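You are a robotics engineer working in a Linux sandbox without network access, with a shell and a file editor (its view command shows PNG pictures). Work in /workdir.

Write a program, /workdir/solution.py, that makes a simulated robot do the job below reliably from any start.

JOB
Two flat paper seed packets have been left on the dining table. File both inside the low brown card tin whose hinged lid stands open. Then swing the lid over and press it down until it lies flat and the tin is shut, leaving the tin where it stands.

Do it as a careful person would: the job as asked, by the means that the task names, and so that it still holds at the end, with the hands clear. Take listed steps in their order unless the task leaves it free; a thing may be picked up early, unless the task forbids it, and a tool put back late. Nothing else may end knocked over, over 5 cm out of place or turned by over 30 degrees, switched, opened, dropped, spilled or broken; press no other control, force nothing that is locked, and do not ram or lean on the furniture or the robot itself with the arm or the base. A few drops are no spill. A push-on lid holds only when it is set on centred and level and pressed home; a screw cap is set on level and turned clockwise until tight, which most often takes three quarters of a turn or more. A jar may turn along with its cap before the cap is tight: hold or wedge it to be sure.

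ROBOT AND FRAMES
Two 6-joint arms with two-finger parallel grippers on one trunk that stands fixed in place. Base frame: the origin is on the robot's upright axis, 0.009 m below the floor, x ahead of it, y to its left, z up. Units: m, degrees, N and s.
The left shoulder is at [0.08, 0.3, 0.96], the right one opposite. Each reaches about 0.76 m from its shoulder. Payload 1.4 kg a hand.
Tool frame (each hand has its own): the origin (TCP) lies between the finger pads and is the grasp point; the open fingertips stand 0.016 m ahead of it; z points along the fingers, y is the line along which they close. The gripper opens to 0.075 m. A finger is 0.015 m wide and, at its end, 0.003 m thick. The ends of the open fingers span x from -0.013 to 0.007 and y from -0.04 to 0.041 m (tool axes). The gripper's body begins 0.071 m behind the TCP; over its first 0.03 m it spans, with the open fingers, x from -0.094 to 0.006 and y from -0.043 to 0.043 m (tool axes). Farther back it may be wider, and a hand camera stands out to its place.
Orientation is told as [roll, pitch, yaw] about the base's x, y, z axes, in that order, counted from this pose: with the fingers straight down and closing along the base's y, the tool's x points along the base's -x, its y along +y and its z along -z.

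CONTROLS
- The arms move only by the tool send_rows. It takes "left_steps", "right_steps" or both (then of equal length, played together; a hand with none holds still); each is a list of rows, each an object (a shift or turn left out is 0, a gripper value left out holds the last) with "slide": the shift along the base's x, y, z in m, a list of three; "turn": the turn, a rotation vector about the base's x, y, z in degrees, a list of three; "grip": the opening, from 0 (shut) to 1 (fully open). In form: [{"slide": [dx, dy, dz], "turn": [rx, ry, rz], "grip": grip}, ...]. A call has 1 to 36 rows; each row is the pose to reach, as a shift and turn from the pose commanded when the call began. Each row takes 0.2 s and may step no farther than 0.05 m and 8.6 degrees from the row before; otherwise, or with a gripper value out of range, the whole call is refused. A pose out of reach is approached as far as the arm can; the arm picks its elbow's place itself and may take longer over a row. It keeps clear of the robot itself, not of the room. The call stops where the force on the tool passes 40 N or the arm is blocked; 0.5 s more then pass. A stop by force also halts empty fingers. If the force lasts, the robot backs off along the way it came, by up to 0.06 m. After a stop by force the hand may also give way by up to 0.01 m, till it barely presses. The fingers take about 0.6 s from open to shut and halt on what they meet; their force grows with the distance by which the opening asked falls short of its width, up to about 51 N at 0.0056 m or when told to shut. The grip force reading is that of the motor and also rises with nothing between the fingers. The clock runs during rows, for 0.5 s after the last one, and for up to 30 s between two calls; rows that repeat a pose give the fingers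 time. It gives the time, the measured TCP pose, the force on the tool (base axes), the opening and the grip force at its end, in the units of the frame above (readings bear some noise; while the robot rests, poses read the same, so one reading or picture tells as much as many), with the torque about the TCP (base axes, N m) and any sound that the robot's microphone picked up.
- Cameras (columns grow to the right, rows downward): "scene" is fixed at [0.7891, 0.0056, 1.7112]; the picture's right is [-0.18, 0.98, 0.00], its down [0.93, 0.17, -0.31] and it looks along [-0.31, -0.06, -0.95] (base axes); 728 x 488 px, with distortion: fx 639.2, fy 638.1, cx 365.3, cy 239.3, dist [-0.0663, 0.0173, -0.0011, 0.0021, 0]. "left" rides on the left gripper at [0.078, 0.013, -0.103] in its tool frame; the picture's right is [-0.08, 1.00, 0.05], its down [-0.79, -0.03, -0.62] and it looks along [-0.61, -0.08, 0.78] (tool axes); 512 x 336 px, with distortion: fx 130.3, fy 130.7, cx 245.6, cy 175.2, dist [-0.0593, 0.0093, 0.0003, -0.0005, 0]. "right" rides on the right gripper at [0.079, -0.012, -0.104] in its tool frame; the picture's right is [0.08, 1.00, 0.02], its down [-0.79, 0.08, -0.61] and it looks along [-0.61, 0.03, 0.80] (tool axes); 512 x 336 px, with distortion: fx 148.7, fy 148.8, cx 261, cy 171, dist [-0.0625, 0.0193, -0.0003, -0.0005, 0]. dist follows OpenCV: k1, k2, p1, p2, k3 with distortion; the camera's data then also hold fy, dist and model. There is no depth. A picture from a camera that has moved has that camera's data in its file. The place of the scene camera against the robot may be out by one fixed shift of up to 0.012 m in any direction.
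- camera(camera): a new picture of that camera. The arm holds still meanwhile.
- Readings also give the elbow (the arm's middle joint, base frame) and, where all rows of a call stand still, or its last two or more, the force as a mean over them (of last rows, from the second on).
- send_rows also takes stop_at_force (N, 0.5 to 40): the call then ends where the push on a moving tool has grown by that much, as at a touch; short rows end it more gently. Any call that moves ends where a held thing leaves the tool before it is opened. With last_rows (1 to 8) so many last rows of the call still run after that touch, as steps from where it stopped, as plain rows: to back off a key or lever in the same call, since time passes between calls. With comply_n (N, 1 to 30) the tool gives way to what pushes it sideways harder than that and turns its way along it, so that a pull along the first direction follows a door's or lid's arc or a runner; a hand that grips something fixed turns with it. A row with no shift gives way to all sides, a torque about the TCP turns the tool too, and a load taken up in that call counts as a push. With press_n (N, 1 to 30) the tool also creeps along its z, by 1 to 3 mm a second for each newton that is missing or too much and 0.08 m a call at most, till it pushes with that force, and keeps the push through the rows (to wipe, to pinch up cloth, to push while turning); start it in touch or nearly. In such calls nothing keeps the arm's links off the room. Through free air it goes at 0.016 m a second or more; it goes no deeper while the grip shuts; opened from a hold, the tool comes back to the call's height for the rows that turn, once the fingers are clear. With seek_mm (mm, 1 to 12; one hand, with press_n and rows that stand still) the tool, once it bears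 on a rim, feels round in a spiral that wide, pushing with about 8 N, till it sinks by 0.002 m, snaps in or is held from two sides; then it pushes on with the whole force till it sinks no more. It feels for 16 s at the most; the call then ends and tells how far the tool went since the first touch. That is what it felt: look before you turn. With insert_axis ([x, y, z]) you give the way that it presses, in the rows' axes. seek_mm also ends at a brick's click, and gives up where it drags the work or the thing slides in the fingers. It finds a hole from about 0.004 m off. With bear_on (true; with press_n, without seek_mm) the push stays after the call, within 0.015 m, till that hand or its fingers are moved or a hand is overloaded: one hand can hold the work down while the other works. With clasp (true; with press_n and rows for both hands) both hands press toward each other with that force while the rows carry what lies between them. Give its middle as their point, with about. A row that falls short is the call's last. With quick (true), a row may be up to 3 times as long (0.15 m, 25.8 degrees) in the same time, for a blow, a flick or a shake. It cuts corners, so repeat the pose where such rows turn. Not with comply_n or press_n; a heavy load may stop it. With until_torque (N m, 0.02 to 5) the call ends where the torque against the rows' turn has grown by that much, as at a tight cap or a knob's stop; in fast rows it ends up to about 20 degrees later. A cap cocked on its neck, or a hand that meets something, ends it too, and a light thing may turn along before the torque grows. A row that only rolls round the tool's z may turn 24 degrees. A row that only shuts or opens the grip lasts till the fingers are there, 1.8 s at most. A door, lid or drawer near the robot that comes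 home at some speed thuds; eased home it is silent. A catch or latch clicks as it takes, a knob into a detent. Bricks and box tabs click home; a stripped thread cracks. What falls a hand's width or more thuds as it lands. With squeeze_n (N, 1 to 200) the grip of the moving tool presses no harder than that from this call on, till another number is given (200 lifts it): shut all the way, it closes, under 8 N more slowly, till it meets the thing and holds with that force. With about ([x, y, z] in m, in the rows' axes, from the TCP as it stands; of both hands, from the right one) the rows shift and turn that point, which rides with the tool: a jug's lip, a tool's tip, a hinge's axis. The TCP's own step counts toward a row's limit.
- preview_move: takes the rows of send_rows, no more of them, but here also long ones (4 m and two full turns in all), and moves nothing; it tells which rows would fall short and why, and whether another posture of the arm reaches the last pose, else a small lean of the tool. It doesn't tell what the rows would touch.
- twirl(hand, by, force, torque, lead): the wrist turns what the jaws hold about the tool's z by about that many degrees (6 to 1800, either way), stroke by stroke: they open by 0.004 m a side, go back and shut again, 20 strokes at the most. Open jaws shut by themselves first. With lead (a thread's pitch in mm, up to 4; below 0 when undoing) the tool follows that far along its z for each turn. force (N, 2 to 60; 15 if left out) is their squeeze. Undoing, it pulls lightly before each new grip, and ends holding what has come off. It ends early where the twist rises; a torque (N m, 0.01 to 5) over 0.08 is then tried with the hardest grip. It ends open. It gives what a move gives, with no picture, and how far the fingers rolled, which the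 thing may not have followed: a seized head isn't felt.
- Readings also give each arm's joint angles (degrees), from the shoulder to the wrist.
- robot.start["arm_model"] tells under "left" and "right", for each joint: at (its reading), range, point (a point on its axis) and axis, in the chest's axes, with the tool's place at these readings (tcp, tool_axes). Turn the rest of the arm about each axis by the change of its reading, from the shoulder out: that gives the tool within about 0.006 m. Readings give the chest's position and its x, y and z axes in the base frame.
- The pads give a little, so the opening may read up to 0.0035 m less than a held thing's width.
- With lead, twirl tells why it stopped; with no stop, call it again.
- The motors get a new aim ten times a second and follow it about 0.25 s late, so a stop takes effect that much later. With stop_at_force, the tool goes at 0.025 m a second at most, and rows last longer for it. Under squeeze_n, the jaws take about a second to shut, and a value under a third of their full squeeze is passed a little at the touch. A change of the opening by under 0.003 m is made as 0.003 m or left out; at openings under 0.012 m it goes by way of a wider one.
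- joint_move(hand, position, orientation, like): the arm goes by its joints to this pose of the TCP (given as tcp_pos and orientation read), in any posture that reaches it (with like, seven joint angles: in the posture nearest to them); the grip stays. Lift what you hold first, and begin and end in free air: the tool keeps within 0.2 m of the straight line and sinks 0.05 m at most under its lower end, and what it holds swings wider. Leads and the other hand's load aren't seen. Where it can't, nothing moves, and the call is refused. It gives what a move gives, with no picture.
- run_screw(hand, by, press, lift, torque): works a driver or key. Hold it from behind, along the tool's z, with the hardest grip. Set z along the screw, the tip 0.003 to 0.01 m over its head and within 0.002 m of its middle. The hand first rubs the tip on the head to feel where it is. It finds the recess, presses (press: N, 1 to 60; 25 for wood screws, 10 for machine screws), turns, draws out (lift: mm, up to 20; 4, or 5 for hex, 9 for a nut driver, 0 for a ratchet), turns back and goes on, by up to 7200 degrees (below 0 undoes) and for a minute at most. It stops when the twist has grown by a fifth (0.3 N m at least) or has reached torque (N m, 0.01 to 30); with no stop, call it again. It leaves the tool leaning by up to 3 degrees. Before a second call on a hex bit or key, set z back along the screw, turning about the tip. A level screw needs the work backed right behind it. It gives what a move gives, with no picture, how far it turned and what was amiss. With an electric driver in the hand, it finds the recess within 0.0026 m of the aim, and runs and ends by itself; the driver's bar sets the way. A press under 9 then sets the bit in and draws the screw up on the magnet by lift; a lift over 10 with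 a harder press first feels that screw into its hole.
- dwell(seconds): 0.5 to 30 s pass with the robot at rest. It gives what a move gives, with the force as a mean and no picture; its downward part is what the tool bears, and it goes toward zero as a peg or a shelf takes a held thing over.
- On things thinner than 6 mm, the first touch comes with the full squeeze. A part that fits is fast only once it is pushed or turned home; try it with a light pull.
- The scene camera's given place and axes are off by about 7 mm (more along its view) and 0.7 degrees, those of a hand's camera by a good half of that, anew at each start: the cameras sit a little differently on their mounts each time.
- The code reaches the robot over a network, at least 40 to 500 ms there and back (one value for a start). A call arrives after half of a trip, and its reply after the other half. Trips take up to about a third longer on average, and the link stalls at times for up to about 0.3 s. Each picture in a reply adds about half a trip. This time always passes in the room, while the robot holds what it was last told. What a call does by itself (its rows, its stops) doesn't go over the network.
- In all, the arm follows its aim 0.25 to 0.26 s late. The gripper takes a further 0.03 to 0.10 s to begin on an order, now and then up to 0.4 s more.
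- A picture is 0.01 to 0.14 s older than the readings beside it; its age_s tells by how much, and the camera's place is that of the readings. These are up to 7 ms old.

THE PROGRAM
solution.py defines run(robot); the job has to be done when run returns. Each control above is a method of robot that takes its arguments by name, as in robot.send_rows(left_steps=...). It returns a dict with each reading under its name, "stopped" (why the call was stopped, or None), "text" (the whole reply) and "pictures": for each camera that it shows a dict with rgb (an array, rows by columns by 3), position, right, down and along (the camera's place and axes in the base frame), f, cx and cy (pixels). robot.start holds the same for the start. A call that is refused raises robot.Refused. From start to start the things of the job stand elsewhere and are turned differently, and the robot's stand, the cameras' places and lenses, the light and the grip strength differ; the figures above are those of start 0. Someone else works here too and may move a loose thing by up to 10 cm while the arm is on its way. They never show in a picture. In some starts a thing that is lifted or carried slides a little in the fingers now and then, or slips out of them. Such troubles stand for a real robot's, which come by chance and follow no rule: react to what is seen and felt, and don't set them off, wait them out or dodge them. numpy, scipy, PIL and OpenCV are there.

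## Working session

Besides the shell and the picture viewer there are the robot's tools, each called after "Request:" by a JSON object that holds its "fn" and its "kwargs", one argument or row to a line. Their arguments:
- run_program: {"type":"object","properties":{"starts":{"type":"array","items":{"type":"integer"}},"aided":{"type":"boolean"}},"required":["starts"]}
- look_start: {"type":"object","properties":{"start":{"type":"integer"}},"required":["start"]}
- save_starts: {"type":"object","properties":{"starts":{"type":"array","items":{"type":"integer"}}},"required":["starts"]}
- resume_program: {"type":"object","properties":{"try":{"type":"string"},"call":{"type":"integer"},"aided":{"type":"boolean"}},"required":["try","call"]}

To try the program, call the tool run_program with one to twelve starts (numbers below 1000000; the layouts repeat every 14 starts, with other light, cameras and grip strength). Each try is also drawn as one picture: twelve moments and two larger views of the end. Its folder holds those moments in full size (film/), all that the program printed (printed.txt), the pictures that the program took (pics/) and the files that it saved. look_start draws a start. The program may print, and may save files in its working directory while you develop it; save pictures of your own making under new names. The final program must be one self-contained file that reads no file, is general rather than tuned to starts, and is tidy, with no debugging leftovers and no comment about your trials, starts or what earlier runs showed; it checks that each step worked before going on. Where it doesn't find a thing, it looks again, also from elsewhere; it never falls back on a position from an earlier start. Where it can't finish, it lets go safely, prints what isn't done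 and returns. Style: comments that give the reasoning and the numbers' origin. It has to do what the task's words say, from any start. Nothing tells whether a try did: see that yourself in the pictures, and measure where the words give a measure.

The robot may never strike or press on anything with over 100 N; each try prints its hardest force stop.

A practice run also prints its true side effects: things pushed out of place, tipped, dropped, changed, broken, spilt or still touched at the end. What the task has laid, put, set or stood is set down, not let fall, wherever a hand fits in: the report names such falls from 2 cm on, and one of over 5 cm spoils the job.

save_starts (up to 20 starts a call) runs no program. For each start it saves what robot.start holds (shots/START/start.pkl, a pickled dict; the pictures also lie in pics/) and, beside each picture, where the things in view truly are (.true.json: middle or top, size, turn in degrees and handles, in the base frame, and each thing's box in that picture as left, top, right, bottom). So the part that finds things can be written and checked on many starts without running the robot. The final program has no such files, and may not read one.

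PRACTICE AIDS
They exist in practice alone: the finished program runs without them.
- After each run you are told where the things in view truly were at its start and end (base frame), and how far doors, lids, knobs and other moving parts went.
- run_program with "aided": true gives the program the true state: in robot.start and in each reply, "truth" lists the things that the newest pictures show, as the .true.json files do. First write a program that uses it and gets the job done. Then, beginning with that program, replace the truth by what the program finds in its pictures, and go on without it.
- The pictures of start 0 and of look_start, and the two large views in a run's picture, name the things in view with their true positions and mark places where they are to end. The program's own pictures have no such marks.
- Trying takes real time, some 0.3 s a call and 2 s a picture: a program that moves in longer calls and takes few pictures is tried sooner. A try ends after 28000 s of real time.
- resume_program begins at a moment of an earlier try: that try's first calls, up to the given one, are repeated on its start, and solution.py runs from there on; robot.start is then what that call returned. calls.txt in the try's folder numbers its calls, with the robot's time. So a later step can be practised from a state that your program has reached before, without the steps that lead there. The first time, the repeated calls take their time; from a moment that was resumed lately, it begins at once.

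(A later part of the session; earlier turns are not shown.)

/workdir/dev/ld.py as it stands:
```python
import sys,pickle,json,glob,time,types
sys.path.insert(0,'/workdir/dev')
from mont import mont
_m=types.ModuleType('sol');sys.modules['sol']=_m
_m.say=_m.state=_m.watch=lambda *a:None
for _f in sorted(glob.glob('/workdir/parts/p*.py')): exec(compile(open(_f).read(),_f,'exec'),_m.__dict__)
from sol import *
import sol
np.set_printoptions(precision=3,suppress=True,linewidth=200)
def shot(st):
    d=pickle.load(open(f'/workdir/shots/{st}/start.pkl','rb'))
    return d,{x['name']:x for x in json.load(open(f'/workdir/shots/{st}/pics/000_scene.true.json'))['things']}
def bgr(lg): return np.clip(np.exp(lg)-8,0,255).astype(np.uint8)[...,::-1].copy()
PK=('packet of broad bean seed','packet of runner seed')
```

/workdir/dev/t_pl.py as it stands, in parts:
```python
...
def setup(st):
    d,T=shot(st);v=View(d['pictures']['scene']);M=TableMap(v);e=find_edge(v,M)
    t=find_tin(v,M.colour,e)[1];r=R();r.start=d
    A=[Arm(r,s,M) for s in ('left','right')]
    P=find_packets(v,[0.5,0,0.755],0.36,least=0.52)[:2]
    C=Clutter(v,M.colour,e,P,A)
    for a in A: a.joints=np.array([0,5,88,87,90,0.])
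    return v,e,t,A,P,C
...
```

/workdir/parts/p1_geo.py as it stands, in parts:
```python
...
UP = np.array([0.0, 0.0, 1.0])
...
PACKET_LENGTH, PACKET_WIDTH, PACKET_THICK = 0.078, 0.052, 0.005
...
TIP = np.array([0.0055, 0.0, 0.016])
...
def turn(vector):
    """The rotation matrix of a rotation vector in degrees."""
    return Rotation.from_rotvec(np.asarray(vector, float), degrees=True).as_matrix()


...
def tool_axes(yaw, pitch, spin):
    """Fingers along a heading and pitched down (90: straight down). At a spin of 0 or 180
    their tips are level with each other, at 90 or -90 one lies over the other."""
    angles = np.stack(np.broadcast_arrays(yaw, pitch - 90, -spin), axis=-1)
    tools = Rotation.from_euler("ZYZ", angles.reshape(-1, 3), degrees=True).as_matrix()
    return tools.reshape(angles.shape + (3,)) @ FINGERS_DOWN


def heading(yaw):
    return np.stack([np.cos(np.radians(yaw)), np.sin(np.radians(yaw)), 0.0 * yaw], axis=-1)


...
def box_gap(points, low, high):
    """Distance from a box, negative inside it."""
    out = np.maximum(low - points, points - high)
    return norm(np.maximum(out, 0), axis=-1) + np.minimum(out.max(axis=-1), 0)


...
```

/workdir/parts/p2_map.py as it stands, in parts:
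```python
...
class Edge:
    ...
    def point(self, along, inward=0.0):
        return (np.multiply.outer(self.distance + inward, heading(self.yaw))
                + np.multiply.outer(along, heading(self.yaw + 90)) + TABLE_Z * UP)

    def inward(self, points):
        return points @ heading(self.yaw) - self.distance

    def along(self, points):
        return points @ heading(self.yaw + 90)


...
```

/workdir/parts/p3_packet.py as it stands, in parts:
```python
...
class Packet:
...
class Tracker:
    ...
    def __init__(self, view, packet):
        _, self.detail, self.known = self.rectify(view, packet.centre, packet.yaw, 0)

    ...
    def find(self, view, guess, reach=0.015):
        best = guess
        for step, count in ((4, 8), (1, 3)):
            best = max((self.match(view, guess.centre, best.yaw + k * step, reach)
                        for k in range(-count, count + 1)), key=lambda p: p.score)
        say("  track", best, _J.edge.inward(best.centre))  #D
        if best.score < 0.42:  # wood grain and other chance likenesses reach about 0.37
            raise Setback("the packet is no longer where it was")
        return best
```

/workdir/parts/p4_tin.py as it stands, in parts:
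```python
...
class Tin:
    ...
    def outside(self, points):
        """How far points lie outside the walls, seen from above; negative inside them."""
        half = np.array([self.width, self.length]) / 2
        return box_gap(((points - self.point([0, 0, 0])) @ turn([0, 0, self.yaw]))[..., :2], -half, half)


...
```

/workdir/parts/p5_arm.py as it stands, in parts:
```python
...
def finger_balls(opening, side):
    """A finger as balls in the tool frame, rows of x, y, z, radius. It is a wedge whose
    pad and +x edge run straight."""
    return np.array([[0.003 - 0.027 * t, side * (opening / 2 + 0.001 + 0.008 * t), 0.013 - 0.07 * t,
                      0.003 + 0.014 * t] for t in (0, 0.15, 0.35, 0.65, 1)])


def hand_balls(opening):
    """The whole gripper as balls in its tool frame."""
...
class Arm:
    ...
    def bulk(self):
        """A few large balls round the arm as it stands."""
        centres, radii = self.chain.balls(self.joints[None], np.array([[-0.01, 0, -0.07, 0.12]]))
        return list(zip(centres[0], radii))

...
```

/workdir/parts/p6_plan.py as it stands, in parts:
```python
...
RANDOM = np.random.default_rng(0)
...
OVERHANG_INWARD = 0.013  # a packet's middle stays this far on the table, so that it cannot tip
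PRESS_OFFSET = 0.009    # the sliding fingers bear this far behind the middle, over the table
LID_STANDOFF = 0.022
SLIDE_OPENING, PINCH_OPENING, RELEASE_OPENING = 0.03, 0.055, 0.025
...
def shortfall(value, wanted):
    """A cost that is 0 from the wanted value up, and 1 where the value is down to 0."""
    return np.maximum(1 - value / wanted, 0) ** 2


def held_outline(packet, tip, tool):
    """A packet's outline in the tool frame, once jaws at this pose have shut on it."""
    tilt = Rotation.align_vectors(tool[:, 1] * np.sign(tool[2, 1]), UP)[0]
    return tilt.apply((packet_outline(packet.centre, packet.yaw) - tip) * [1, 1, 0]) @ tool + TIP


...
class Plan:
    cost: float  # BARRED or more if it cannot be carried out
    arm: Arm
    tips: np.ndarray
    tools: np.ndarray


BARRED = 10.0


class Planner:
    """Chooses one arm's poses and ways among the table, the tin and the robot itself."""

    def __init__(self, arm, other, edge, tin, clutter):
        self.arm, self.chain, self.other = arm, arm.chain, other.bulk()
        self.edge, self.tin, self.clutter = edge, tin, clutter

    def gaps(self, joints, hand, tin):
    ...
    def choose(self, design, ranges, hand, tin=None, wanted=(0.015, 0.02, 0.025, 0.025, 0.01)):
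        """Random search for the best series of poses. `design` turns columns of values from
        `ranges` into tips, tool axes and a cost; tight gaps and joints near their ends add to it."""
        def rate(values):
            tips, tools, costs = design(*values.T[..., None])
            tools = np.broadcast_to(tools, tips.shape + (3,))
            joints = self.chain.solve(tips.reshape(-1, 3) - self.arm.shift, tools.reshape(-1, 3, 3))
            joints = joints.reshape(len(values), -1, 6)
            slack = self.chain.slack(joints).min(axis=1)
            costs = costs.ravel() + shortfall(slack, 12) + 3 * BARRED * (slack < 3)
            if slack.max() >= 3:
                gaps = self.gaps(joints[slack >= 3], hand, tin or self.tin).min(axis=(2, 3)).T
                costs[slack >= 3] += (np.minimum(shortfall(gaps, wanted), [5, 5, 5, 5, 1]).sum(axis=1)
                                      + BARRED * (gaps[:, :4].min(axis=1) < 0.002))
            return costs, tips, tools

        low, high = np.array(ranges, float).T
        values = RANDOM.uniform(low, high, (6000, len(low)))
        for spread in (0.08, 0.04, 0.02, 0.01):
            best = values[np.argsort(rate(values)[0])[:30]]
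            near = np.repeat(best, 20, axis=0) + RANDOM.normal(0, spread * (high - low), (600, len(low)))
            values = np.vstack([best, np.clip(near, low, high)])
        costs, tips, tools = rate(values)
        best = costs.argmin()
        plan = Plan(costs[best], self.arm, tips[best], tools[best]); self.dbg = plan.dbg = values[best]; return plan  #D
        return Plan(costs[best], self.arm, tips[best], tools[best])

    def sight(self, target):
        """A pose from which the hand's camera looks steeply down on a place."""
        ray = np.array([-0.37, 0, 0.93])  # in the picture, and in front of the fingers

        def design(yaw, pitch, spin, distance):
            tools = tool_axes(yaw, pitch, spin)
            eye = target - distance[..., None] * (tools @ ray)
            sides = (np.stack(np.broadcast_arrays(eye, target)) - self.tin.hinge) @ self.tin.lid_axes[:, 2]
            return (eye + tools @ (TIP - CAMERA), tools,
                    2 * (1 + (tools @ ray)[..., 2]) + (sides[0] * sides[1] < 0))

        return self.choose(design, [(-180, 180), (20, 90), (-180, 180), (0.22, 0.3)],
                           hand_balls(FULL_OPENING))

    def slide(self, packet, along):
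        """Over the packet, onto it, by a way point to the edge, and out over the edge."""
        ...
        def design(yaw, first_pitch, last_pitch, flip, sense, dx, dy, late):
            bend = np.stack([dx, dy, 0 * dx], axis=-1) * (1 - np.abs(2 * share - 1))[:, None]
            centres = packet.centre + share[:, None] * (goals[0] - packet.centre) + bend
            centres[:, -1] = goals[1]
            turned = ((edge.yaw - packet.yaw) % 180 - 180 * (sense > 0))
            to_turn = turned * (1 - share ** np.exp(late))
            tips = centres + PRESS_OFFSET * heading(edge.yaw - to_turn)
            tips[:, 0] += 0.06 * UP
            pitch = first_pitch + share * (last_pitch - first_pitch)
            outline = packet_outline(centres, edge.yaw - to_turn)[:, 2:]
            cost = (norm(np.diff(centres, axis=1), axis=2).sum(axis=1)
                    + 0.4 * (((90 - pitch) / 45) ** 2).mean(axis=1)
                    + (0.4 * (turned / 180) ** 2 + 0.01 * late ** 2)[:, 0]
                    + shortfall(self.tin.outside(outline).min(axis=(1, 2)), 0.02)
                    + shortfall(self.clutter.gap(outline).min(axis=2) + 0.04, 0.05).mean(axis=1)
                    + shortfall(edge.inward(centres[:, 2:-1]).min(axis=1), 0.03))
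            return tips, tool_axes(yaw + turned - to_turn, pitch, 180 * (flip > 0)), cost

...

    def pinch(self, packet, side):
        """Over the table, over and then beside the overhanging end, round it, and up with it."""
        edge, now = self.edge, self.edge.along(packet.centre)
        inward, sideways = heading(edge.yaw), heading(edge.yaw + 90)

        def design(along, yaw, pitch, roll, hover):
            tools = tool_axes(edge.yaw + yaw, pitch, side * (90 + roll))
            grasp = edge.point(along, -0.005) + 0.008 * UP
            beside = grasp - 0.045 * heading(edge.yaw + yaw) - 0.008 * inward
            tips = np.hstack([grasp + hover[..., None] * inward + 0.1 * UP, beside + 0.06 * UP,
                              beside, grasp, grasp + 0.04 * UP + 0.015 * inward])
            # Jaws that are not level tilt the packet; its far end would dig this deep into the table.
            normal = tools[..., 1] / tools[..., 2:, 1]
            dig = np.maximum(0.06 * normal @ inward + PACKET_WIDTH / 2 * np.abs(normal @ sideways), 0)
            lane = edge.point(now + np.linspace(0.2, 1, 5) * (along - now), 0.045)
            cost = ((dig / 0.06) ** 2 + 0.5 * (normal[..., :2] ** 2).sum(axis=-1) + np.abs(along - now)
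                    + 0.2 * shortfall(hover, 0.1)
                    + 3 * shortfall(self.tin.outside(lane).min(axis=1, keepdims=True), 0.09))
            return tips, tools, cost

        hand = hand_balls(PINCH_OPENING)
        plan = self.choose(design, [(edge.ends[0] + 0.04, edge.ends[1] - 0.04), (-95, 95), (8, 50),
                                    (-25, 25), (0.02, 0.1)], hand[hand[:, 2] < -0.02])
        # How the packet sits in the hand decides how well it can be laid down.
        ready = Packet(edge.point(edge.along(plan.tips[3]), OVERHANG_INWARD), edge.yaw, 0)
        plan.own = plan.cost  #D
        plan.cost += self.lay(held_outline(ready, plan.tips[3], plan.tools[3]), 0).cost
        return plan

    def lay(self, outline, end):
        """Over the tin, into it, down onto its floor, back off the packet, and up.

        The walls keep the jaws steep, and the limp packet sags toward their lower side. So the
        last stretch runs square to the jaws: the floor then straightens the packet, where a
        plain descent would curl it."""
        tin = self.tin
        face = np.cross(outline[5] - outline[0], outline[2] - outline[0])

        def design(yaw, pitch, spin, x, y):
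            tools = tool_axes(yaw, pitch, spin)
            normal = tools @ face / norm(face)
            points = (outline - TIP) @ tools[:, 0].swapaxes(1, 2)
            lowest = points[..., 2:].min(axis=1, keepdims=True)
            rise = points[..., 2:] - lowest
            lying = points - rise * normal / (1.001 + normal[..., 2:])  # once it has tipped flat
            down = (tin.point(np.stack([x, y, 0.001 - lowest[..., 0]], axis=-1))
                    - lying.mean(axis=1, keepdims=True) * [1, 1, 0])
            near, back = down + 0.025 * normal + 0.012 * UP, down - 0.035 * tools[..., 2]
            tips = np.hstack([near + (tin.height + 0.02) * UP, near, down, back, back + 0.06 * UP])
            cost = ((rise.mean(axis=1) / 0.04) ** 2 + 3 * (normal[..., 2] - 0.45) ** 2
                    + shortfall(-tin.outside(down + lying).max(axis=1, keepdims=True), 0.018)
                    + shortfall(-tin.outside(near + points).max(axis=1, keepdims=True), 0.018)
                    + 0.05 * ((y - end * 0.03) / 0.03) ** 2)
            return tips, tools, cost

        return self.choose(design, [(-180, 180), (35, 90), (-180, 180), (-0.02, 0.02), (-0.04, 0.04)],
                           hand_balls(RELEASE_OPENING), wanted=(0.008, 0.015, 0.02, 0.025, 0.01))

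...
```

View /workdir/pics/z.png

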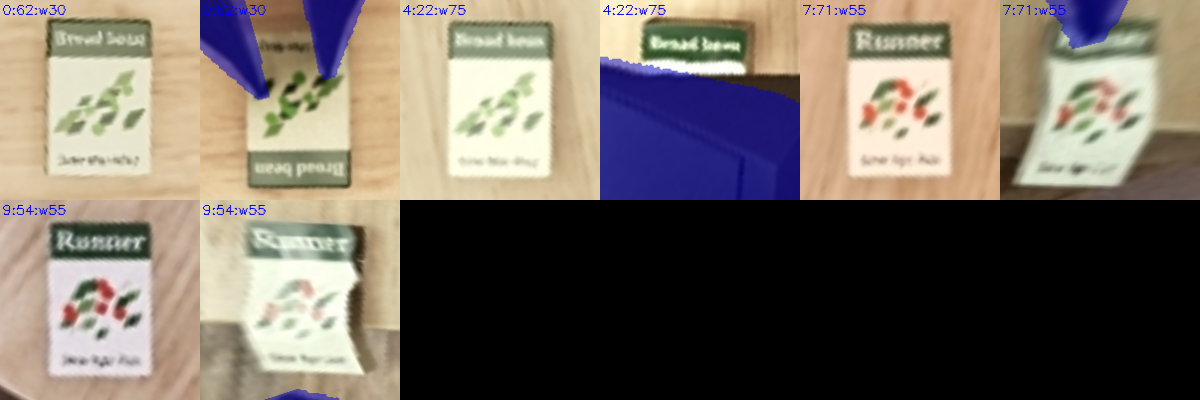

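```bash
cd /workdir && sed -i 's/best.score < 0.42/best.score < 0.45/' parts/p3_packet.py && python - <<'E'
p='parts/p6_plan.py';s=open(p).read()
a=s.index('    def pinch(');b=s.index('    def lay(')
s=s[:a]+'''    def pinch(self, packet, side):
        """Over the table, over and then beside the overhanging end, round it, and up with it.
        `side` tells which finger is the lower one."""
        edge, now = self.edge, self.edge.along(packet.centre)
        outer = OVERHANG_INWARD + 0.003 - PACKET_LENGTH / 2  # a slide ends a little short
        low, high = np.array([[outer, -PACKET_WIDTH / 2, -0.004], [1, PACKET_WIDTH / 2, PACKET_THICK]])
        closing = np.vstack([finger_balls(w, side) for w in np.linspace(0, PINCH_OPENING, 4)])
        gaping = np.vstack([finger_balls(PINCH_OPENING, s) for s in (-1, 1)])
        pads = np.array([[0.002, 0, 0.01], [-0.002, 0, -0.003]])

        def design(along, yaw, pitch, roll, x, y, z, steeper, hover):
            # In the edge's axes: x leads onto the table, from where the packet's middle crosses it.
            tools = tool_axes(yaw, pitch + steeper * [1, 0, 0, 0, 0], side * (90 + roll))
            grasp = np.stack([x, y, z], axis=-1)
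            beside = grasp - 0.045 * heading(yaw) - [0.008, 0, 0]
            tips = np.hstack([grasp + hover[..., None] * heading(0) + 0.1 * UP, beside + 0.065 * UP,
                              beside, grasp, grasp + [0.015, 0, 0.04]])

            def placed(points):
                return grasp + (points[:, :3] - TIP) @ tools[:, 3].swapaxes(1, 2)

            to_table = (box_gap(placed(closing), [0, -1, -1], [1, 1, 0]) - closing[:, 3]).min(axis=1)
            to_packet = (box_gap(placed(gaping), low, high) - gaping[:, 3]).min(axis=1)
            normal = tools[:, 3, :, 1] / tools[:, 3, 2:, 1]
            bites = placed(pads) - normal[:, None] * placed(pads)[..., 2:]
            hold = -box_gap(bites[..., :2], low[:2], high[:2]).max(axis=1)
            # Jaws that are not level tilt the packet; its far end would dig this deep into the table.
            dig = np.maximum(0.06 * normal[:, 0] + PACKET_WIDTH / 2 * np.abs(normal[:, 1]), 0)
            lane = edge.point(now + np.linspace(0.2, 1, 5) * (along - now), 0.045)
            cost = (3 * shortfall(to_table, 0.007) + shortfall(to_packet, 0.006) + 2 * shortfall(hold, 0.01)
                    + (dig / 0.06) ** 2 + 0.5 * (normal[:, :2] ** 2).sum(axis=1)
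                    + 3 * shortfall(self.tin.outside(lane).min(axis=1), 0.09)
                    + 3 * shortfall(self.packet_gap(packet, lane[:, -1]), 0.08)
                    + (np.abs(along - now) + 0.05 * (y / 0.01) ** 2 + 0.1 * ((z - 0.006) / 0.006) ** 2
                       + 0.05 * ((steeper - 15) / 15) ** 2 + shortfall(hover, 0.1))[:, 0])
            frame = turn([0, 0, edge.yaw])
            return edge.point(along) + tips @ frame.T, frame @ tools, cost

        hand = hand_balls(PINCH_OPENING)
        plan = self.choose(design, [(edge.ends[0] + 0.04, edge.ends[1] - 0.04), (-95, 95), (8, 50), (-25, 25),
                                    (-0.02, 0.005), (-0.02, 0.02), (-0.004, 0.012), (0, 30), (0.03, 0.1)],
                           hand[hand[:, 2] < -0.02])
        # How the packet sits in the hand decides how well it can be laid down.
        ready = Packet(edge.point(plan.values[0], OVERHANG_INWARD), edge.yaw, 0)
        plan.own = plan.cost  #D
        if plan.cost < BARRED:
            plan.cost += self.lay(held_outline(ready, plan.tips[3], plan.tools[3])).cost
        return plan

'''+s[b:]
s=s.replace('''    tools: np.ndarray

''','''    tools: np.ndarray
    values: np.ndarray  # what the poses were made from

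''')
s=s.replace('''    def __init__(self, arm, other, edge, tin, clutter):
        self.arm, self.chain, self.other = arm, arm.chain, other.bulk()
        self.edge, self.tin, self.clutter = edge, tin, clutter
''','''    def __init__(self, arm, other, edge, tin, clutter, packets):
        self.arm, self.chain, self.other = arm, arm.chain, other.bulk()
        self.edge, self.tin, self.clutter, self.packets = edge, tin, clutter, packets

    def packet_gap(self, packet, centres):
        """The least gap to the other packet if this one lay at these places."""
        gaps = [norm(centres - p.centre, axis=-1) - PACKET_LENGTH for p in self.packets if p is not packet]
        return np.min([np.ones(centres.shape[:-1]), *gaps], axis=0)
''')
s=s.replace('''        for spread in (0.08, 0.04, 0.02, 0.01):
            best = values[np.argsort(rate(values)[0])[:30]]
            near = np.repeat(best, 20, axis=0) + RANDOM.normal(0, spread * (high - low), (600, len(low)))
''','''        for spread in np.geomspace(0.12, 0.012, len(ranges)):
            best = values[np.argsort(rate(values)[0])[:30]]
            near = np.repeat(best, 15, axis=0) + RANDOM.normal(0, spread * (high - low), (450, len(low)))
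''')
s=s.replace('''        plan = Plan(costs[best], self.arm, tips[best], tools[best]); self.dbg = plan.dbg = values[best]; return plan  #D
        return Plan(costs[best], self.arm, tips[best], tools[best])''','''        self.dbg = values[best]  #D
        return Plan(costs[best], self.arm, tips[best], tools[best], values[best])''')
s=s.replace("def lay(self, outline, end):","def lay(self, outline):").replace("0.05 * ((y - end * 0.03) / 0.03) ** 2","0.05 * (y / 0.03) ** 2")
s=s.replace('''                    + shortfall(edge.inward(centres[:, 2:-1]).min(axis=1), 0.03))''','''                    + shortfall(self.packet_gap(packet, centres[:, 2:]).min(axis=1), 0.03)
                    + shortfall(edge.inward(centres[:, 2:-1]).min(axis=1), 0.03))''')
s=s.replace("PRESS_OFFSET = 0.009 ","PRESS_OFFSET = 0.012 ")
open(p,'w').write(s)
E
cat > dev/t_pl2.py <<'E'
from t_pl import *
print(tool_axes(0.,0.,90.)[2,1])
for st in map(int,sys.argv[1:]):
    v,e,t,A,P,C=setup(st);t0=time.time();o=['== %d edge %.0f %.2f tin %.2f %.2f %.0f'%(st,e.yaw,e.distance,t.x,t.y,t.yaw)]
    PL=[Planner(a,o_,e,t,C,P) for a,o_ in (A,A[::-1])]
    for p in P:
        r=[]
        for q in PL:
            for s in (1,-1):
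                pl=q.pinch(p,s);x=pl.values;r.append((pl.cost,'%s%+d %.2f+%.2f @%.2f %s %s s%d h%d'%(q.arm.side[0],s,pl.own,pl.cost-pl.own,x[0],x[1:4].astype(int),(x[4:7]*1000).round().astype(int),x[7],x[8]*1000)))
        r.sort();o.append(' %.2f '%e.along(p.centre)+r[0][1]+' | '+r[1][1][:36])
    print('\n'.join(o),round(time.time()-t0))
E
export OMP_NUM_THREADS=1; python dev/t_pl2.py 0 1 2 3 4 5 6 > /tmp/a & python dev/t_pl2.py 7 8 9 10 11 12 13 >/tmp/b; wait; cat /tmp/a /tmp/b
```

```text
1.0
== 0 edge -1 0.36 tin 0.64 -0.01 105
 -0.25 r-1 0.71+1.08 @0.23 [83 17  1] [-5  7  4] s2 h79 | r+1 1.80+0.72 @-0.20 [68 37  0] [-14
 0.19 r-1 0.49+1.09 @0.21 [84 15  1] [-5 11  5] s1 h54 | r+1 1.51+0.65 @0.20 [64 34 -6] [-14  7
== 1 edge 5 0.37 tin 0.64 0.05 -90
 0.17 l+1 0.60+1.34 @-0.29 [-83  14   3] [-5 -9  5] s8 h100 | l-1 1.26+0.69 @-0.31 [-52  28 -15] [
 -0.13 l+1 0.26+1.32 @-0.25 [-81  14   3] [-3 -6  6] s4 h81 | l-1 0.97+0.69 @-0.31 [-48  22 -21] [ 7
== 2 edge 1 0.30 tin 0.54 -0.02 -5
 0.22 r-1 1.04+0.97 @0.25 [95 31 -9] [-8  4  0] s3 h87 | l+1 1.41+0.89 @-0.22 [-95  33 -11] [ 4
== 3 edge -7 0.30 tin 0.55 -0.17 -54
 -0.11 l+1 0.93+1.15 @-0.13 [-95  23 -11] [-7 -4  1] s0 h85 | r-1 1.25+0.85 @0.25 [ 95  30 -11] [-
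 0.21 r-1 0.86+0.85 @0.25 [ 95  30 -11] [-8  4 -2] s12 h94 | l-1 1.50+1.08 @0.23 [84 34 21] [-9   8
== 4 edge -5 0.40 tin 0.63 -0.06 -2
 0.20 r-1 0.13+0.97 @0.26 [75 12  7] [-1  4  8] s5 h96 | l+1 0.21+1.09 @0.15 [35 11  0] [-1  
 -0.22 r-1 0.38+0.86 @-0.09 [-32  12   7] [ 5 -2  9] s21 h93 | l+1 0.14+1.14 @-0.21 [-77  12   4] [ 7
== 5 edge -5 0.33 tin 0.55 -0.07 80
 0.14 r-1 0.55+1.02 @0.29 [89 22 -3] [-6  4  3] s17 h89 | r+1 1.81+0.71 @-0.16 [-80  36  18] [
 -0.23 r-1 0.91+1.04 @0.29 [89 22 -3] [-6  4  3] s11 h96 | l+1 0.72+1.91 @-0.23 [-90  25  -5] [ 7
== 6 edge -3 0.35 tin 0.56 0.00 64
 -0.12 r+1 0.41+1.00 @-0.28 [-74  12  14] [-3 -3  8] s0 h83 | r-1 0.78+0.94 @0.30 [86 18 -3] [-4  
 0.13 r-1 0.42+0.95 @0.30 [84 18  3] [-5  5  5] s8 h82 | r+1 0.98+1.03 @-0.24 [-76  22  22] [ 7
1.0
== 7 edge -41 0.25 tin 0.44 -0.03 23
 0.10 l-1 2.29+0.73 @0.17 [-44  17   4] [-6 -2  6] s15 h47 | l+1 4.11+0.92 @0.17 [-49  29 -19] [5
 0.47 l-1 0.05+1.04 @0.47 [-19   8   1] [5 1 9] s16 h100 | l+1 0.44+1.07 @0.62 [-2  9 -2] [5 0  8
== 8 edge -1 0.30 tin 0.52 -0.10 -107
 -0.24 l+1 1.22+1.31 @-0.19 [-95  31 -13] [-8 -4 -1] s14 h66 | r-1 1.46+2.11 @0.21 [ 95  33 -13] [-
 0.11 l+1 1.78+1.29 @-0.07 [-95  31 -19] [-8 -2 -1] s0 h84 | r-1 1.05+2.04 @0.23 [ 95  31 -10] [- 8
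== 9 edge 4 0.30 tin 0.55 -0.11 116
 -0.20 r-1 1.31+1.32 @0.17 [ 95  28 -12] [-8  3 -2] s0 h85 | r+1 1.56+1.08 @-0.24 [-85  33  18] [
 0.22 r-1 0.93+1.43 @0.23 [ 94  25 -12] [-7  4  0] s7 h93 | r+1 3.48+1.38 @0.09 [93 45 -8] [-15  8
== 10 edge -5 0.31 tin 0.53 -0.10 -11
 -0.29 l+1 0.90+1.16 @-0.21 [-95  25 -11] [-7 -4  0] s0 h84 | r-1 1.19+1.02 @0.30 [93 23 -8] [-7  
 0.14 l-1 0.78+1.13 @0.30 [82 17 15] [-7 10  1] s0 h71 | r-1 0.87+1.10 @0.30 [93 22 -8] [-7   8
== 11 edge 5 0.37 tin 0.53 0.07 14
 -0.14 l+1 0.24+0.94 @-0.25 [-83  14   3] [-4 -4  5] s9 h80 | r+1 0.40+1.32 @-0.37 [30 11  5] [4 4
 0.16 r-1 0.43+1.08 @0.24 [81 16  0] [-4  7  5] s14 h77 | l-1 0.68+1.04 @0.22 [76 24 25] [-7   8
== 12 edge -6 0.33 tin 0.58 -0.07 72
 -0.20 r-1 0.97+1.09 @0.28 [88 27 -2] [-7  4  1] s3 h88 | r+1 2.04+0.94 @-0.25 [-87  22  14] [
 0.13 r-1 0.63+1.15 @0.26 [89 23 -1] [-7  4  3] s5 h74 | r+1 1.66+0.90 @-0.20 [-85  34  13] [ 7
== 13 edge 4 0.40 tin 0.61 0.04 76
 -0.25 r+1 0.48+0.48 @-0.25 [ 44  19 -25] [-9  5  1] s9 h96 | r-1 0.23+0.75 @-0.23 [-37  11  -1] [
 0.14 l+1 0.36+0.55 @0.10 [33 12  9] [5 3 8] s6 h82 | r-1 0.16+0.80 @0.14 [82 15  1] [-4   7
```

```bash
cd /workdir && sed -i 's/finger_balls(w, side) for w/finger_balls(w, -side) for w/; s/`side` tells which finger is the lower one/`side` tells which finger is the upper one/' parts/p6_plan.py && sed -i '/^print(tool_axes/d' dev/t_pl2.py; export OMP_NUM_THREADS=1; python dev/t_pl2.py 0 1 2 3 5 6 > /tmp/a & python dev/t_pl2.py 7 21 8 9 10 12 >/tmp/b; wait; cat /tmp/a /tmp/b
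```

```text
== 0 edge -1 0.36 tin 0.64 -0.01 105
 -0.25 r-1 0.83+1.06 @0.21 [84 16  1] [-6  2  6] s1 h75 | r+1 1.80+0.80 @-0.16 [67 39  0] [-14
 0.19 r-1 0.57+1.07 @0.21 [86 24 -5] [-6  2  2] s9 h84 | r+1 1.63+0.57 @0.16 [63 38 -3] [-12  7
== 1 edge 5 0.37 tin 0.64 0.05 -90
 0.17 l-1 1.24+0.71 @-0.31 [-52  26 -17] [-11  -5  -1] s8 h90 | l+1 0.82+1.37 @-0.30 [-85  19  -1] [
 -0.13 l-1 0.93+0.71 @-0.31 [-52  25 -18] [-11  -5   0] s12 h95 | l+1 0.45+1.41 @-0.21 [-85  19  -1] [ 7
== 2 edge 1 0.30 tin 0.54 -0.02 -5
 0.22 r-1 1.02+0.90 @0.23 [ 95  32 -11] [-7  4 -3] s3 h71 | l+1 1.39+0.92 @-0.21 [-95  33 -10] [ 4
== 3 edge -7 0.30 tin 0.55 -0.17 -54
 -0.11 r-1 1.20+0.84 @0.24 [95 33 -9] [-8  4 -3] s4 h89 | l+1 0.95+1.10 @-0.18 [-95  28 -13] [
 0.21 r-1 0.86+0.93 @0.25 [93 32 -8] [-7  4 -2] s8 h95 | l+1 2.56+1.00 @0.03 [-84  31 -19] [- 7
== 5 edge -5 0.33 tin 0.55 -0.07 80
 0.14 r-1 0.74+1.01 @0.28 [89 26 -3] [-7  6 -1] s3 h77 | r+1 2.05+0.65 @-0.14 [-86  44  15] [
 -0.23 r+1 1.44+0.69 @-0.23 [-85  28  14] [-13  -4   6] s1 h65 | r-1 1.10+1.06 @0.23 [90 21 -2] [-8   7
== 6 edge -3 0.35 tin 0.56 0.00 64
 -0.12 r-1 0.76+0.89 @0.31 [86 16  0] [-6  3  5] s9 h86 | l-1 1.66+0.84 @0.33 [-61  34  -7] [-
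 0.13 r-1 0.51+0.91 @0.30 [86 18  0] [-6  4  5] s7 h78 | l-1 1.51+0.91 @0.33 [-62  36  -4] [- 7
== 7 edge -41 0.25 tin 0.44 -0.03 23
 0.10 l-1 2.79+0.73 @0.18 [-42  17  -1] [-7  1  3] s12 h35 | l+1 5.64+0.58 @0.62 [ 50  27 -17] [-
 0.47 l+1 0.70+0.54 @0.54 [ 45  24 -21] [-9  4  0] s6 h95 | l-1 0.65+0.89 @0.47 [-39  13  -7] [- 8
== 21 edge -42 0.25 tin 0.44 -0.03 21
 0.11 l-1 1.98+0.80 @0.18 [-43  19  -1] [-8 -1  1] s13 h72 | r-1 5.23+0.57 @0.23 [95 47 -3] [-7  
 0.49 l+1 0.70+0.58 @0.56 [ 45  23 -21] [-10   4   1] s15 h80 | l-1 0.62+0.86 @0.47 [-40  14   0] [- 8
== 8 edge -1 0.30 tin 0.52 -0.10 -107
 -0.24 l+1 1.25+1.31 @-0.19 [-95  30 -12] [-8 -3 -2] s19 h65 | l-1 2.49+0.87 @0.21 [95 37 17] [-18 
 0.11 l-1 1.58+0.91 @0.21 [95 40  8] [-13   4  -2] s0 h55 | l+1 1.49+1.34 @-0.08 [-95  30 -16] [ 7
== 9 edge 4 0.30 tin 0.55 -0.11 116
 -0.20 r+1 1.54+1.09 @-0.25 [-88  30  11] [-12  -4   4] s0 h43 | r-1 1.31+1.39 @0.20 [ 95  28 -14] [-
 0.22 r-1 0.93+1.34 @0.24 [ 95  30 -12] [-7  4 -3] s4 h88 | r+1 4.63+0.66 @-0.04 [81 48 17] [-16 7
== 10 edge -5 0.31 tin 0.53 -0.10 -11
 -0.29 l+1 0.92+1.14 @-0.20 [-95  23 -10] [-8 -4  1] s4 h73 | r-1 1.28+0.96 @0.29 [92 25 -9] [-7  
 0.14 r-1 0.80+1.02 @0.28 [ 95  24 -11] [-7  4  0] s17 h96 | l+1 1.22+1.16 @-0.18 [-95  27 -12] [ 7
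== 12 edge -6 0.33 tin 0.58 -0.07 72
 -0.20 r-1 0.90+1.11 @0.30 [89 20 -4] [-7  3  3] s18 h78 | l+1 0.78+2.33 @-0.21 [-92  27 -10] [
 0.13 r-1 0.63+1.12 @0.29 [89 20 -1] [-7  4  4] s6 h73 | r+1 1.53+0.97 @-0.28 [-86  15   7] [ 7
```

```bash
cd /workdir && python -c "import scipy;print(scipy.__version__)" && grep -n "def choose" -A32 parts/p6_plan.py | tail -16 && python - <<'E'
p='parts/p6_plan.py';s=open(p).read()
a=s.index('        low, high = np.array(ranges, float).T');b=s.index('    def sight(')
s=s[:a]+'''        low, high = np.array(ranges, float).T
        values = RANDOM.uniform(low, high, (N0, len(low)))
        costs = rate(values)[0]
        for _ in range(G * len(low)):
            # Differential evolution: steps between near neighbours follow the narrow valleys.
            values, costs = (a[np.argsort(costs)[:NP]] for a in (values, costs))
            near = np.argsort(norm((values[:, None] - values) / (high - low), axis=2), axis=1)[:, :NB]
            a, b = values[RANDOM.permuted(near, axis=1)[:, :2].T]
            trials = np.clip(values + 0.6 * (values[near.min(axis=1)] - values + a - b), low, high)
            rated = rate(trials)[0]
            values, costs = np.where((rated < costs)[:, None], trials, values), np.minimum(rated, costs)
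        best = values[costs.argmin()]
        (cost,), (tips,), (tools,) = rate(best[None])
        self.dbg = best  #D
        return Plan(cost, self.arm, tips, tools, best)

'''+s[b:]
s=s.replace("BARRED = 10.0\n","BARRED = 10.0\nN0,G,NP,NB=6000,4,120,20\n")
open(p,'w').write(s)
E
cat > dev/t_de.py <<'E'
from t_pl import *
cases=[]
for st,k,arm,side in ((0,0,1,-1),(7,0,0,-1),(9,0,1,-1),(8,1,0,1),(12,0,1,1)):
    v,e,t,A,P,C=setup(st);cases.append((Planner(A[arm],A[1-arm],e,t,C,P),P[k],side))
Planner.lay=lambda s,o:Plan(0,0,0,0,0)
for cfg in eval(sys.argv[1]):
    sol.N0,sol.G,sol.NP,sol.NB=cfg;t0=time.time()
    print(cfg,[sorted(round(float(q.pinch(p,s).cost),2) for _ in range(4)) for q,p,s in cases],round((time.time()-t0)/20,2))
E
export OMP_NUM_THREADS=1; python dev/t_de.py "[(6000,4,120,20),(6000,6,100,12)]" > /tmp/a & python dev/t_de.py "[(12000,4,120,20),(6000,6,100,30)]" >/tmp/b; wait; cat /tmp/a /tmp/b
```

```text
1.16.1
121-        values = RANDOM.uniform(low, high, (6000, len(low)))
122-        for spread in np.geomspace(0.12, 0.012, len(ranges)):
123-            best = values[np.argsort(rate(values)[0])[:30]]
124-            near = np.repeat(best, 15, axis=0) + RANDOM.normal(0, spread * (high - low), (450, len(low)))
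125-            values = np.vstack([best, np.clip(near, low, high)])
126-        costs, tips, tools = rate(values)
127-        best = costs.argmin()
128-        self.dbg = values[best]  #D
129-        return Plan(costs[best], self.arm, tips[best], tools[best], values[best])
130-
131-    def sight(self, target):
132-        """A pose from which the hand's camera looks steeply down on a place."""
133-        ray = np.array([-0.37, 0, 0.93])  # in the picture, and in front of the fingers
134-
135-        def design(yaw, pitch, spin, distance):
136-            tools = tool_axes(yaw, pitch, spin)
(6000, 4, 120, 20) [[0.76, 0.77, 0.77, 0.85], [2.04, 2.11, 2.25, 2.27], [1.27, 1.27, 1.3, 1.34], [1.51, 1.52, 1.64, 1.94], [1.18, 1.23, 1.53, 2.48]] 0.68
(6000, 6, 100, 12) [[0.86, 0.87, 0.88, 1.13], [2.54, 2.6, 2.76, 2.77], [1.29, 1.3, 1.31, 1.37], [1.7, 1.99, 2.03, 2.37], [1.25, 1.71, 1.71, 1.97]] 0.79
(12000, 4, 120, 20) [[0.77, 0.8, 0.81, 0.84], [2.05, 2.09, 2.14, 2.24], [1.26, 1.28, 1.29, 1.34], [1.54, 1.55, 1.73, 1.79], [1.35, 1.39, 1.81, 1.9]] 0.91
(6000, 6, 100, 30) [[0.74, 0.75, 0.75, 0.79], [2.02, 2.07, 2.11, 2.15], [1.25, 1.3, 1.3, 1.31], [1.74, 1.82, 1.86, 1.88], [1.52, 1.67, 1.93, 2.47]] 0.78
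```

```bash
cd /workdir && python - <<'E'
p='parts/p6_plan.py';s=open(p).read()
a=s.index('        def design(along, yaw, pitch, roll, x, y, z');b=s.index('        # How the packet sits in the hand')
s=s[:a]+'''        def design(along, yaw, pitch, roll, steeper, hover):
            # In the edge's axes: x leads onto the table, from where the packet's middle crosses it.
            tools = tool_axes(yaw, pitch + steeper * [1, 0, 0, 0, 0], side * (90 + roll))
            # Steep jaws go in lower, or the rising lower pad would shove the packet aside.
            grasp = 0.004 * heading(yaw) + np.interp(pitch, (10, 33), (0.008, -0.003))[..., None] * UP

            def placed(points):
                return grasp + (points[:, :3] - TIP) @ tools[:, 3].swapaxes(1, 2)

            # They go as near as lets the lower finger close 0.006 m clear of the table.
            x, _, z = np.moveaxis(placed(closing), -1, 0)
            chord = (closing[:, 3] + 0.006) ** 2 - np.maximum(z, 0) ** 2
            grasp[:, 0, 0] -= np.where(chord > 0, x + np.sqrt(np.abs(chord)), -1).max(axis=1)
            beside = grasp - 0.045 * heading(yaw) - [0.008, 0, 0]
            tips = np.hstack([grasp + hover[..., None] * heading(0) + 0.1 * UP, beside + 0.065 * UP,
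                              beside, grasp, grasp + [0.015, 0, 0.04]])
            to_packet = (box_gap(placed(gaping), low, high) - gaping[:, 3]).min(axis=1)
            normal = tools[:, 3, :, 1] / tools[:, 3, 2:, 1]
            bites = placed(pads) - normal[:, None] * placed(pads)[..., 2:]
            hold = -box_gap(bites[..., :2], low[:2], high[:2]).max(axis=1)
            # Jaws that are not level tilt the packet; its far end would dig this deep into the table.
            dig = np.maximum(0.06 * normal[:, 0] + PACKET_WIDTH / 2 * np.abs(normal[:, 1]), 0)
            lane = edge.point(now + np.linspace(0.2, 1, 5) * (along - now), 0.045)
            cost = (shortfall(to_packet, 0.006) + 2 * shortfall(hold, 0.01)
                    + (dig / 0.06) ** 2 + 0.5 * (normal[:, :2] ** 2).sum(axis=1)
                    + 3 * shortfall(self.tin.outside(lane).min(axis=1), 0.09)
                    + 3 * shortfall(self.packet_gap(packet, lane[:, -1]), 0.03)
                    + (np.abs(along - now) + 0.05 * (steeper / 15) ** 2 + 0.6 * shortfall(hover, 0.1))[:, 0])
            frame = turn([0, 0, edge.yaw])
            return edge.point(along) + tips @ frame.T, frame @ tools, cost

        hand = hand_balls(PINCH_OPENING)
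        plan = self.choose(design, [(edge.ends[0] + 0.04, edge.ends[1] - 0.04), (-95, 95), (8, 50), (-25, 25),
                                    (-10, 30), (0.03, 0.1)], hand[hand[:, 2] < -0.02])
'''+s[b:]
open(p,'w').write(s)
E
export OMP_NUM_THREADS=1; python dev/t_de.py "[(6000,6,120,20),(6000,8,100,30)]" > /tmp/a & python dev/t_de.py "[(12000,6,120,30),(12000,8,80,20)]" >/tmp/b; wait; cat /tmp/a /tmp/b
```

```text
(6000, 6, 120, 20) [[0.67, 0.67, 0.67, 0.67], [2.15, 2.15, 2.23, 2.29], [0.95, 0.95, 0.96, 0.97], [0.95, 0.96, 0.97, 0.99], [0.75, 0.81, 0.84, 1.02]] 0.67
(6000, 8, 100, 30) [[0.6, 0.62, 0.64, 0.67], [2.11, 2.12, 2.14, 2.25], [0.94, 0.94, 0.94, 0.95], [0.95, 0.96, 0.97, 1.06], [0.75, 0.8, 0.95, 0.97]] 0.72
(12000, 6, 120, 30) [[0.59, 0.62, 0.67, 0.67], [2.11, 2.14, 2.15, 2.15], [0.94, 0.94, 0.94, 0.95], [0.95, 0.95, 0.96, 0.96], [0.77, 0.8, 0.82, 0.85]] 0.91
(12000, 8, 80, 20) [[0.61, 0.66, 0.67, 0.67], [2.15, 2.16, 2.16, 2.2], [0.95, 0.95, 0.96, 0.96], [0.96, 0.96, 0.98, 0.98], [0.74, 0.75, 0.91, 0.94]] 0.88
```

```bash
cd /workdir && python - <<'E'
p='parts/p6_plan.py';s=open(p).read()
s=s.replace("N0,G,NP,NB=6000,4,120,20\n","").replace("(N0, len(low))","(2000 * len(low), len(low))").replace("range(G * len(low))","range(6 * len(low))").replace("[:NP]","[:120]").replace("[:, :NB]","[:, :30]")
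open(p,'w').write(s)
E
cat > dev/t_pl2.py <<'E'
from t_pl import *
for st in map(int,sys.argv[1:]):
    v,e,t,A,P,C=setup(st);t0=time.time();o=['== %d edge %.0f %.2f tin %.2f %.2f %.0f'%(st,e.yaw,e.distance,t.x,t.y,t.yaw)]
    PL=[Planner(a,o_,e,t,C,P) for a,o_ in (A,A[::-1])]
    for p in P:
        r=[]
        for q in PL:
            for s in (1,-1):
                pl=q.pinch(p,s);x=pl.values;r.append((pl.cost,'%s%+d %.2f+%.2f @%.2f %s h%d'%(q.arm.side[0],s,pl.own,pl.cost-pl.own,x[0],x[1:5].astype(int),x[5]*1000),x[0]))
        r.sort();o.append(' %.2f '%e.along(p.centre)+' | '.join(k[1]+' sl%.2f'%min(q.slide(p,k[2]).cost for q in PL) for k in r[:2]))
    print('\n'.join(o),round(time.time()-t0))
E
export OMP_NUM_THREADS=1; python dev/t_pl2.py 0 1 3 5 6 > /tmp/a & python dev/t_pl2.py 7 8 9 10 12 >/tmp/b; wait; cat /tmp/a /tmp/b
```

```text
== 0 edge -1 0.36 tin 0.64 -0.01 105
 -0.25 r-1 0.59+1.06 @0.11 [86 20 -1 -4] h97 sl0.50 | r+1 1.55+0.66 @-0.25 [69 40  1  0] h97 sl0.24
 0.19 r-1 0.23+1.06 @0.22 [84 16  0  0] h97 sl0.29 | r+1 1.29+0.60 @0.19 [65 36 -4  0] h95 sl0.29 19
== 1 edge 5 0.37 tin 0.64 0.05 -90
 0.17 l-1 1.22+0.63 @-0.31 [-50  32 -13   0] h99 sl1.73 | l+1 0.60+1.35 @-0.23 [-84  16   1   0] h87 sl2.26
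 -0.13 l-1 0.93+0.63 @-0.31 [-50  32 -13   0] h97 sl0.30 | l+1 0.24+1.37 @-0.14 [-86  22  -1  -7] h89 sl0.17 19
== 3 edge -7 0.30 tin 0.55 -0.17 -54
 -0.11 l+1 0.63+1.10 @-0.15 [-93  31 -10  -7] h97 sl0.15 | r-1 0.90+0.84 @0.25 [92 35 -4 -4] h98 sl0.47
 0.21 r-1 0.58+0.85 @0.25 [92 35 -5 -2] h98 sl0.29 | l+1 0.98+1.02 @0.23 [-86  12  11  -2] h71 sl0.29 21
== 5 edge -5 0.33 tin 0.55 -0.07 80
 0.14 r-1 0.42+1.02 @0.29 [89 23 -3  0] h99 sl0.40 | r+1 1.06+0.65 @-0.28 [-86  21   4  -2] h52 sl13.65
 -0.23 r+1 0.80+0.65 @-0.24 [-86  24   4   0] h45 sl0.18 | r-1 0.80+1.02 @0.29 [89 23 -3  0] h99 sl32.00 18
== 6 edge -3 0.35 tin 0.56 0.00 64
 -0.12 r-1 0.65+0.88 @0.30 [85 19  0  0] h99 sl1.75 | r+1 0.87+0.93 @-0.31 [-83  16   6  -2] h54 sl0.24
 0.13 r-1 0.29+0.91 @0.17 [88 23 -1 -4] h98 sl0.13 | l-1 1.28+0.77 @0.29 [-63  34  -6   1] h97 sl0.24 21
== 7 edge -41 0.25 tin 0.44 -0.03 23
 0.10 l-1 2.14+0.73 @0.18 [-44  15   3   5] h61 sl0.82 | l+1 5.47+0.49 @0.62 [ 40  22 -18   0] h99 sl26.44
 0.47 r-1 0.56+0.51 @0.56 [89 23 -2  5] h73 sl0.16 | l+1 0.70+0.49 @0.53 [ 42  25 -18   3] h96 sl0.16 20
== 8 edge -1 0.30 tin 0.52 -0.10 -107
 -0.24 l+1 0.69+1.25 @-0.19 [-94  34  -8  -8] h96 sl0.20 | r+1 1.23+1.23 @-0.18 [-94  41   7   2] h63 sl0.22
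 0.11 l-1 1.21+0.87 @0.23 [94 40  8 -4] h48 sl0.23 | l+1 0.96+1.26 @-0.11 [-94  33 -12  -8] h90 sl0.40 22
== 9 edge 4 0.30 tin 0.55 -0.11 116
 -0.20 r+1 1.21+0.79 @-0.22 [-94  40  11  -1] h46 sl0.07 | r-1 0.95+1.31 @0.15 [93 32 -9 -8] h91 sl0.46
 0.22 r-1 0.59+1.30 @0.22 [93 33 -8 -5] h97 sl0.26 | r+1 3.63+0.60 @-0.09 [81 47 15 -1] h86 sl0.56 21
== 10 edge -5 0.31 tin 0.53 -0.10 -11
 -0.29 l+1 0.62+1.14 @-0.22 [-93  33  -7  -6] h97 sl0.31 | r-1 1.03+0.98 @0.28 [90 35 -1 -4] h93 sl34.74
 0.14 r-1 0.59+0.98 @0.28 [90 34 -2 -3] h98 sl0.23 | l+1 0.86+1.18 @-0.16 [-93  31  -9  -6] h80 sl0.43 19
== 12 edge -6 0.33 tin 0.58 -0.07 72
 -0.20 r+1 0.73+0.88 @-0.28 [-86  22   2  -3] h52 sl0.26 | r-1 0.74+1.09 @0.30 [88 23 -1  0] h99 sl35.07
 0.13 r-1 0.42+1.09 @0.30 [88 23 -1  0] h99 sl0.21 | r+1 1.12+0.87 @-0.26 [-86  21   5   0] h73 sl0.46 19
```

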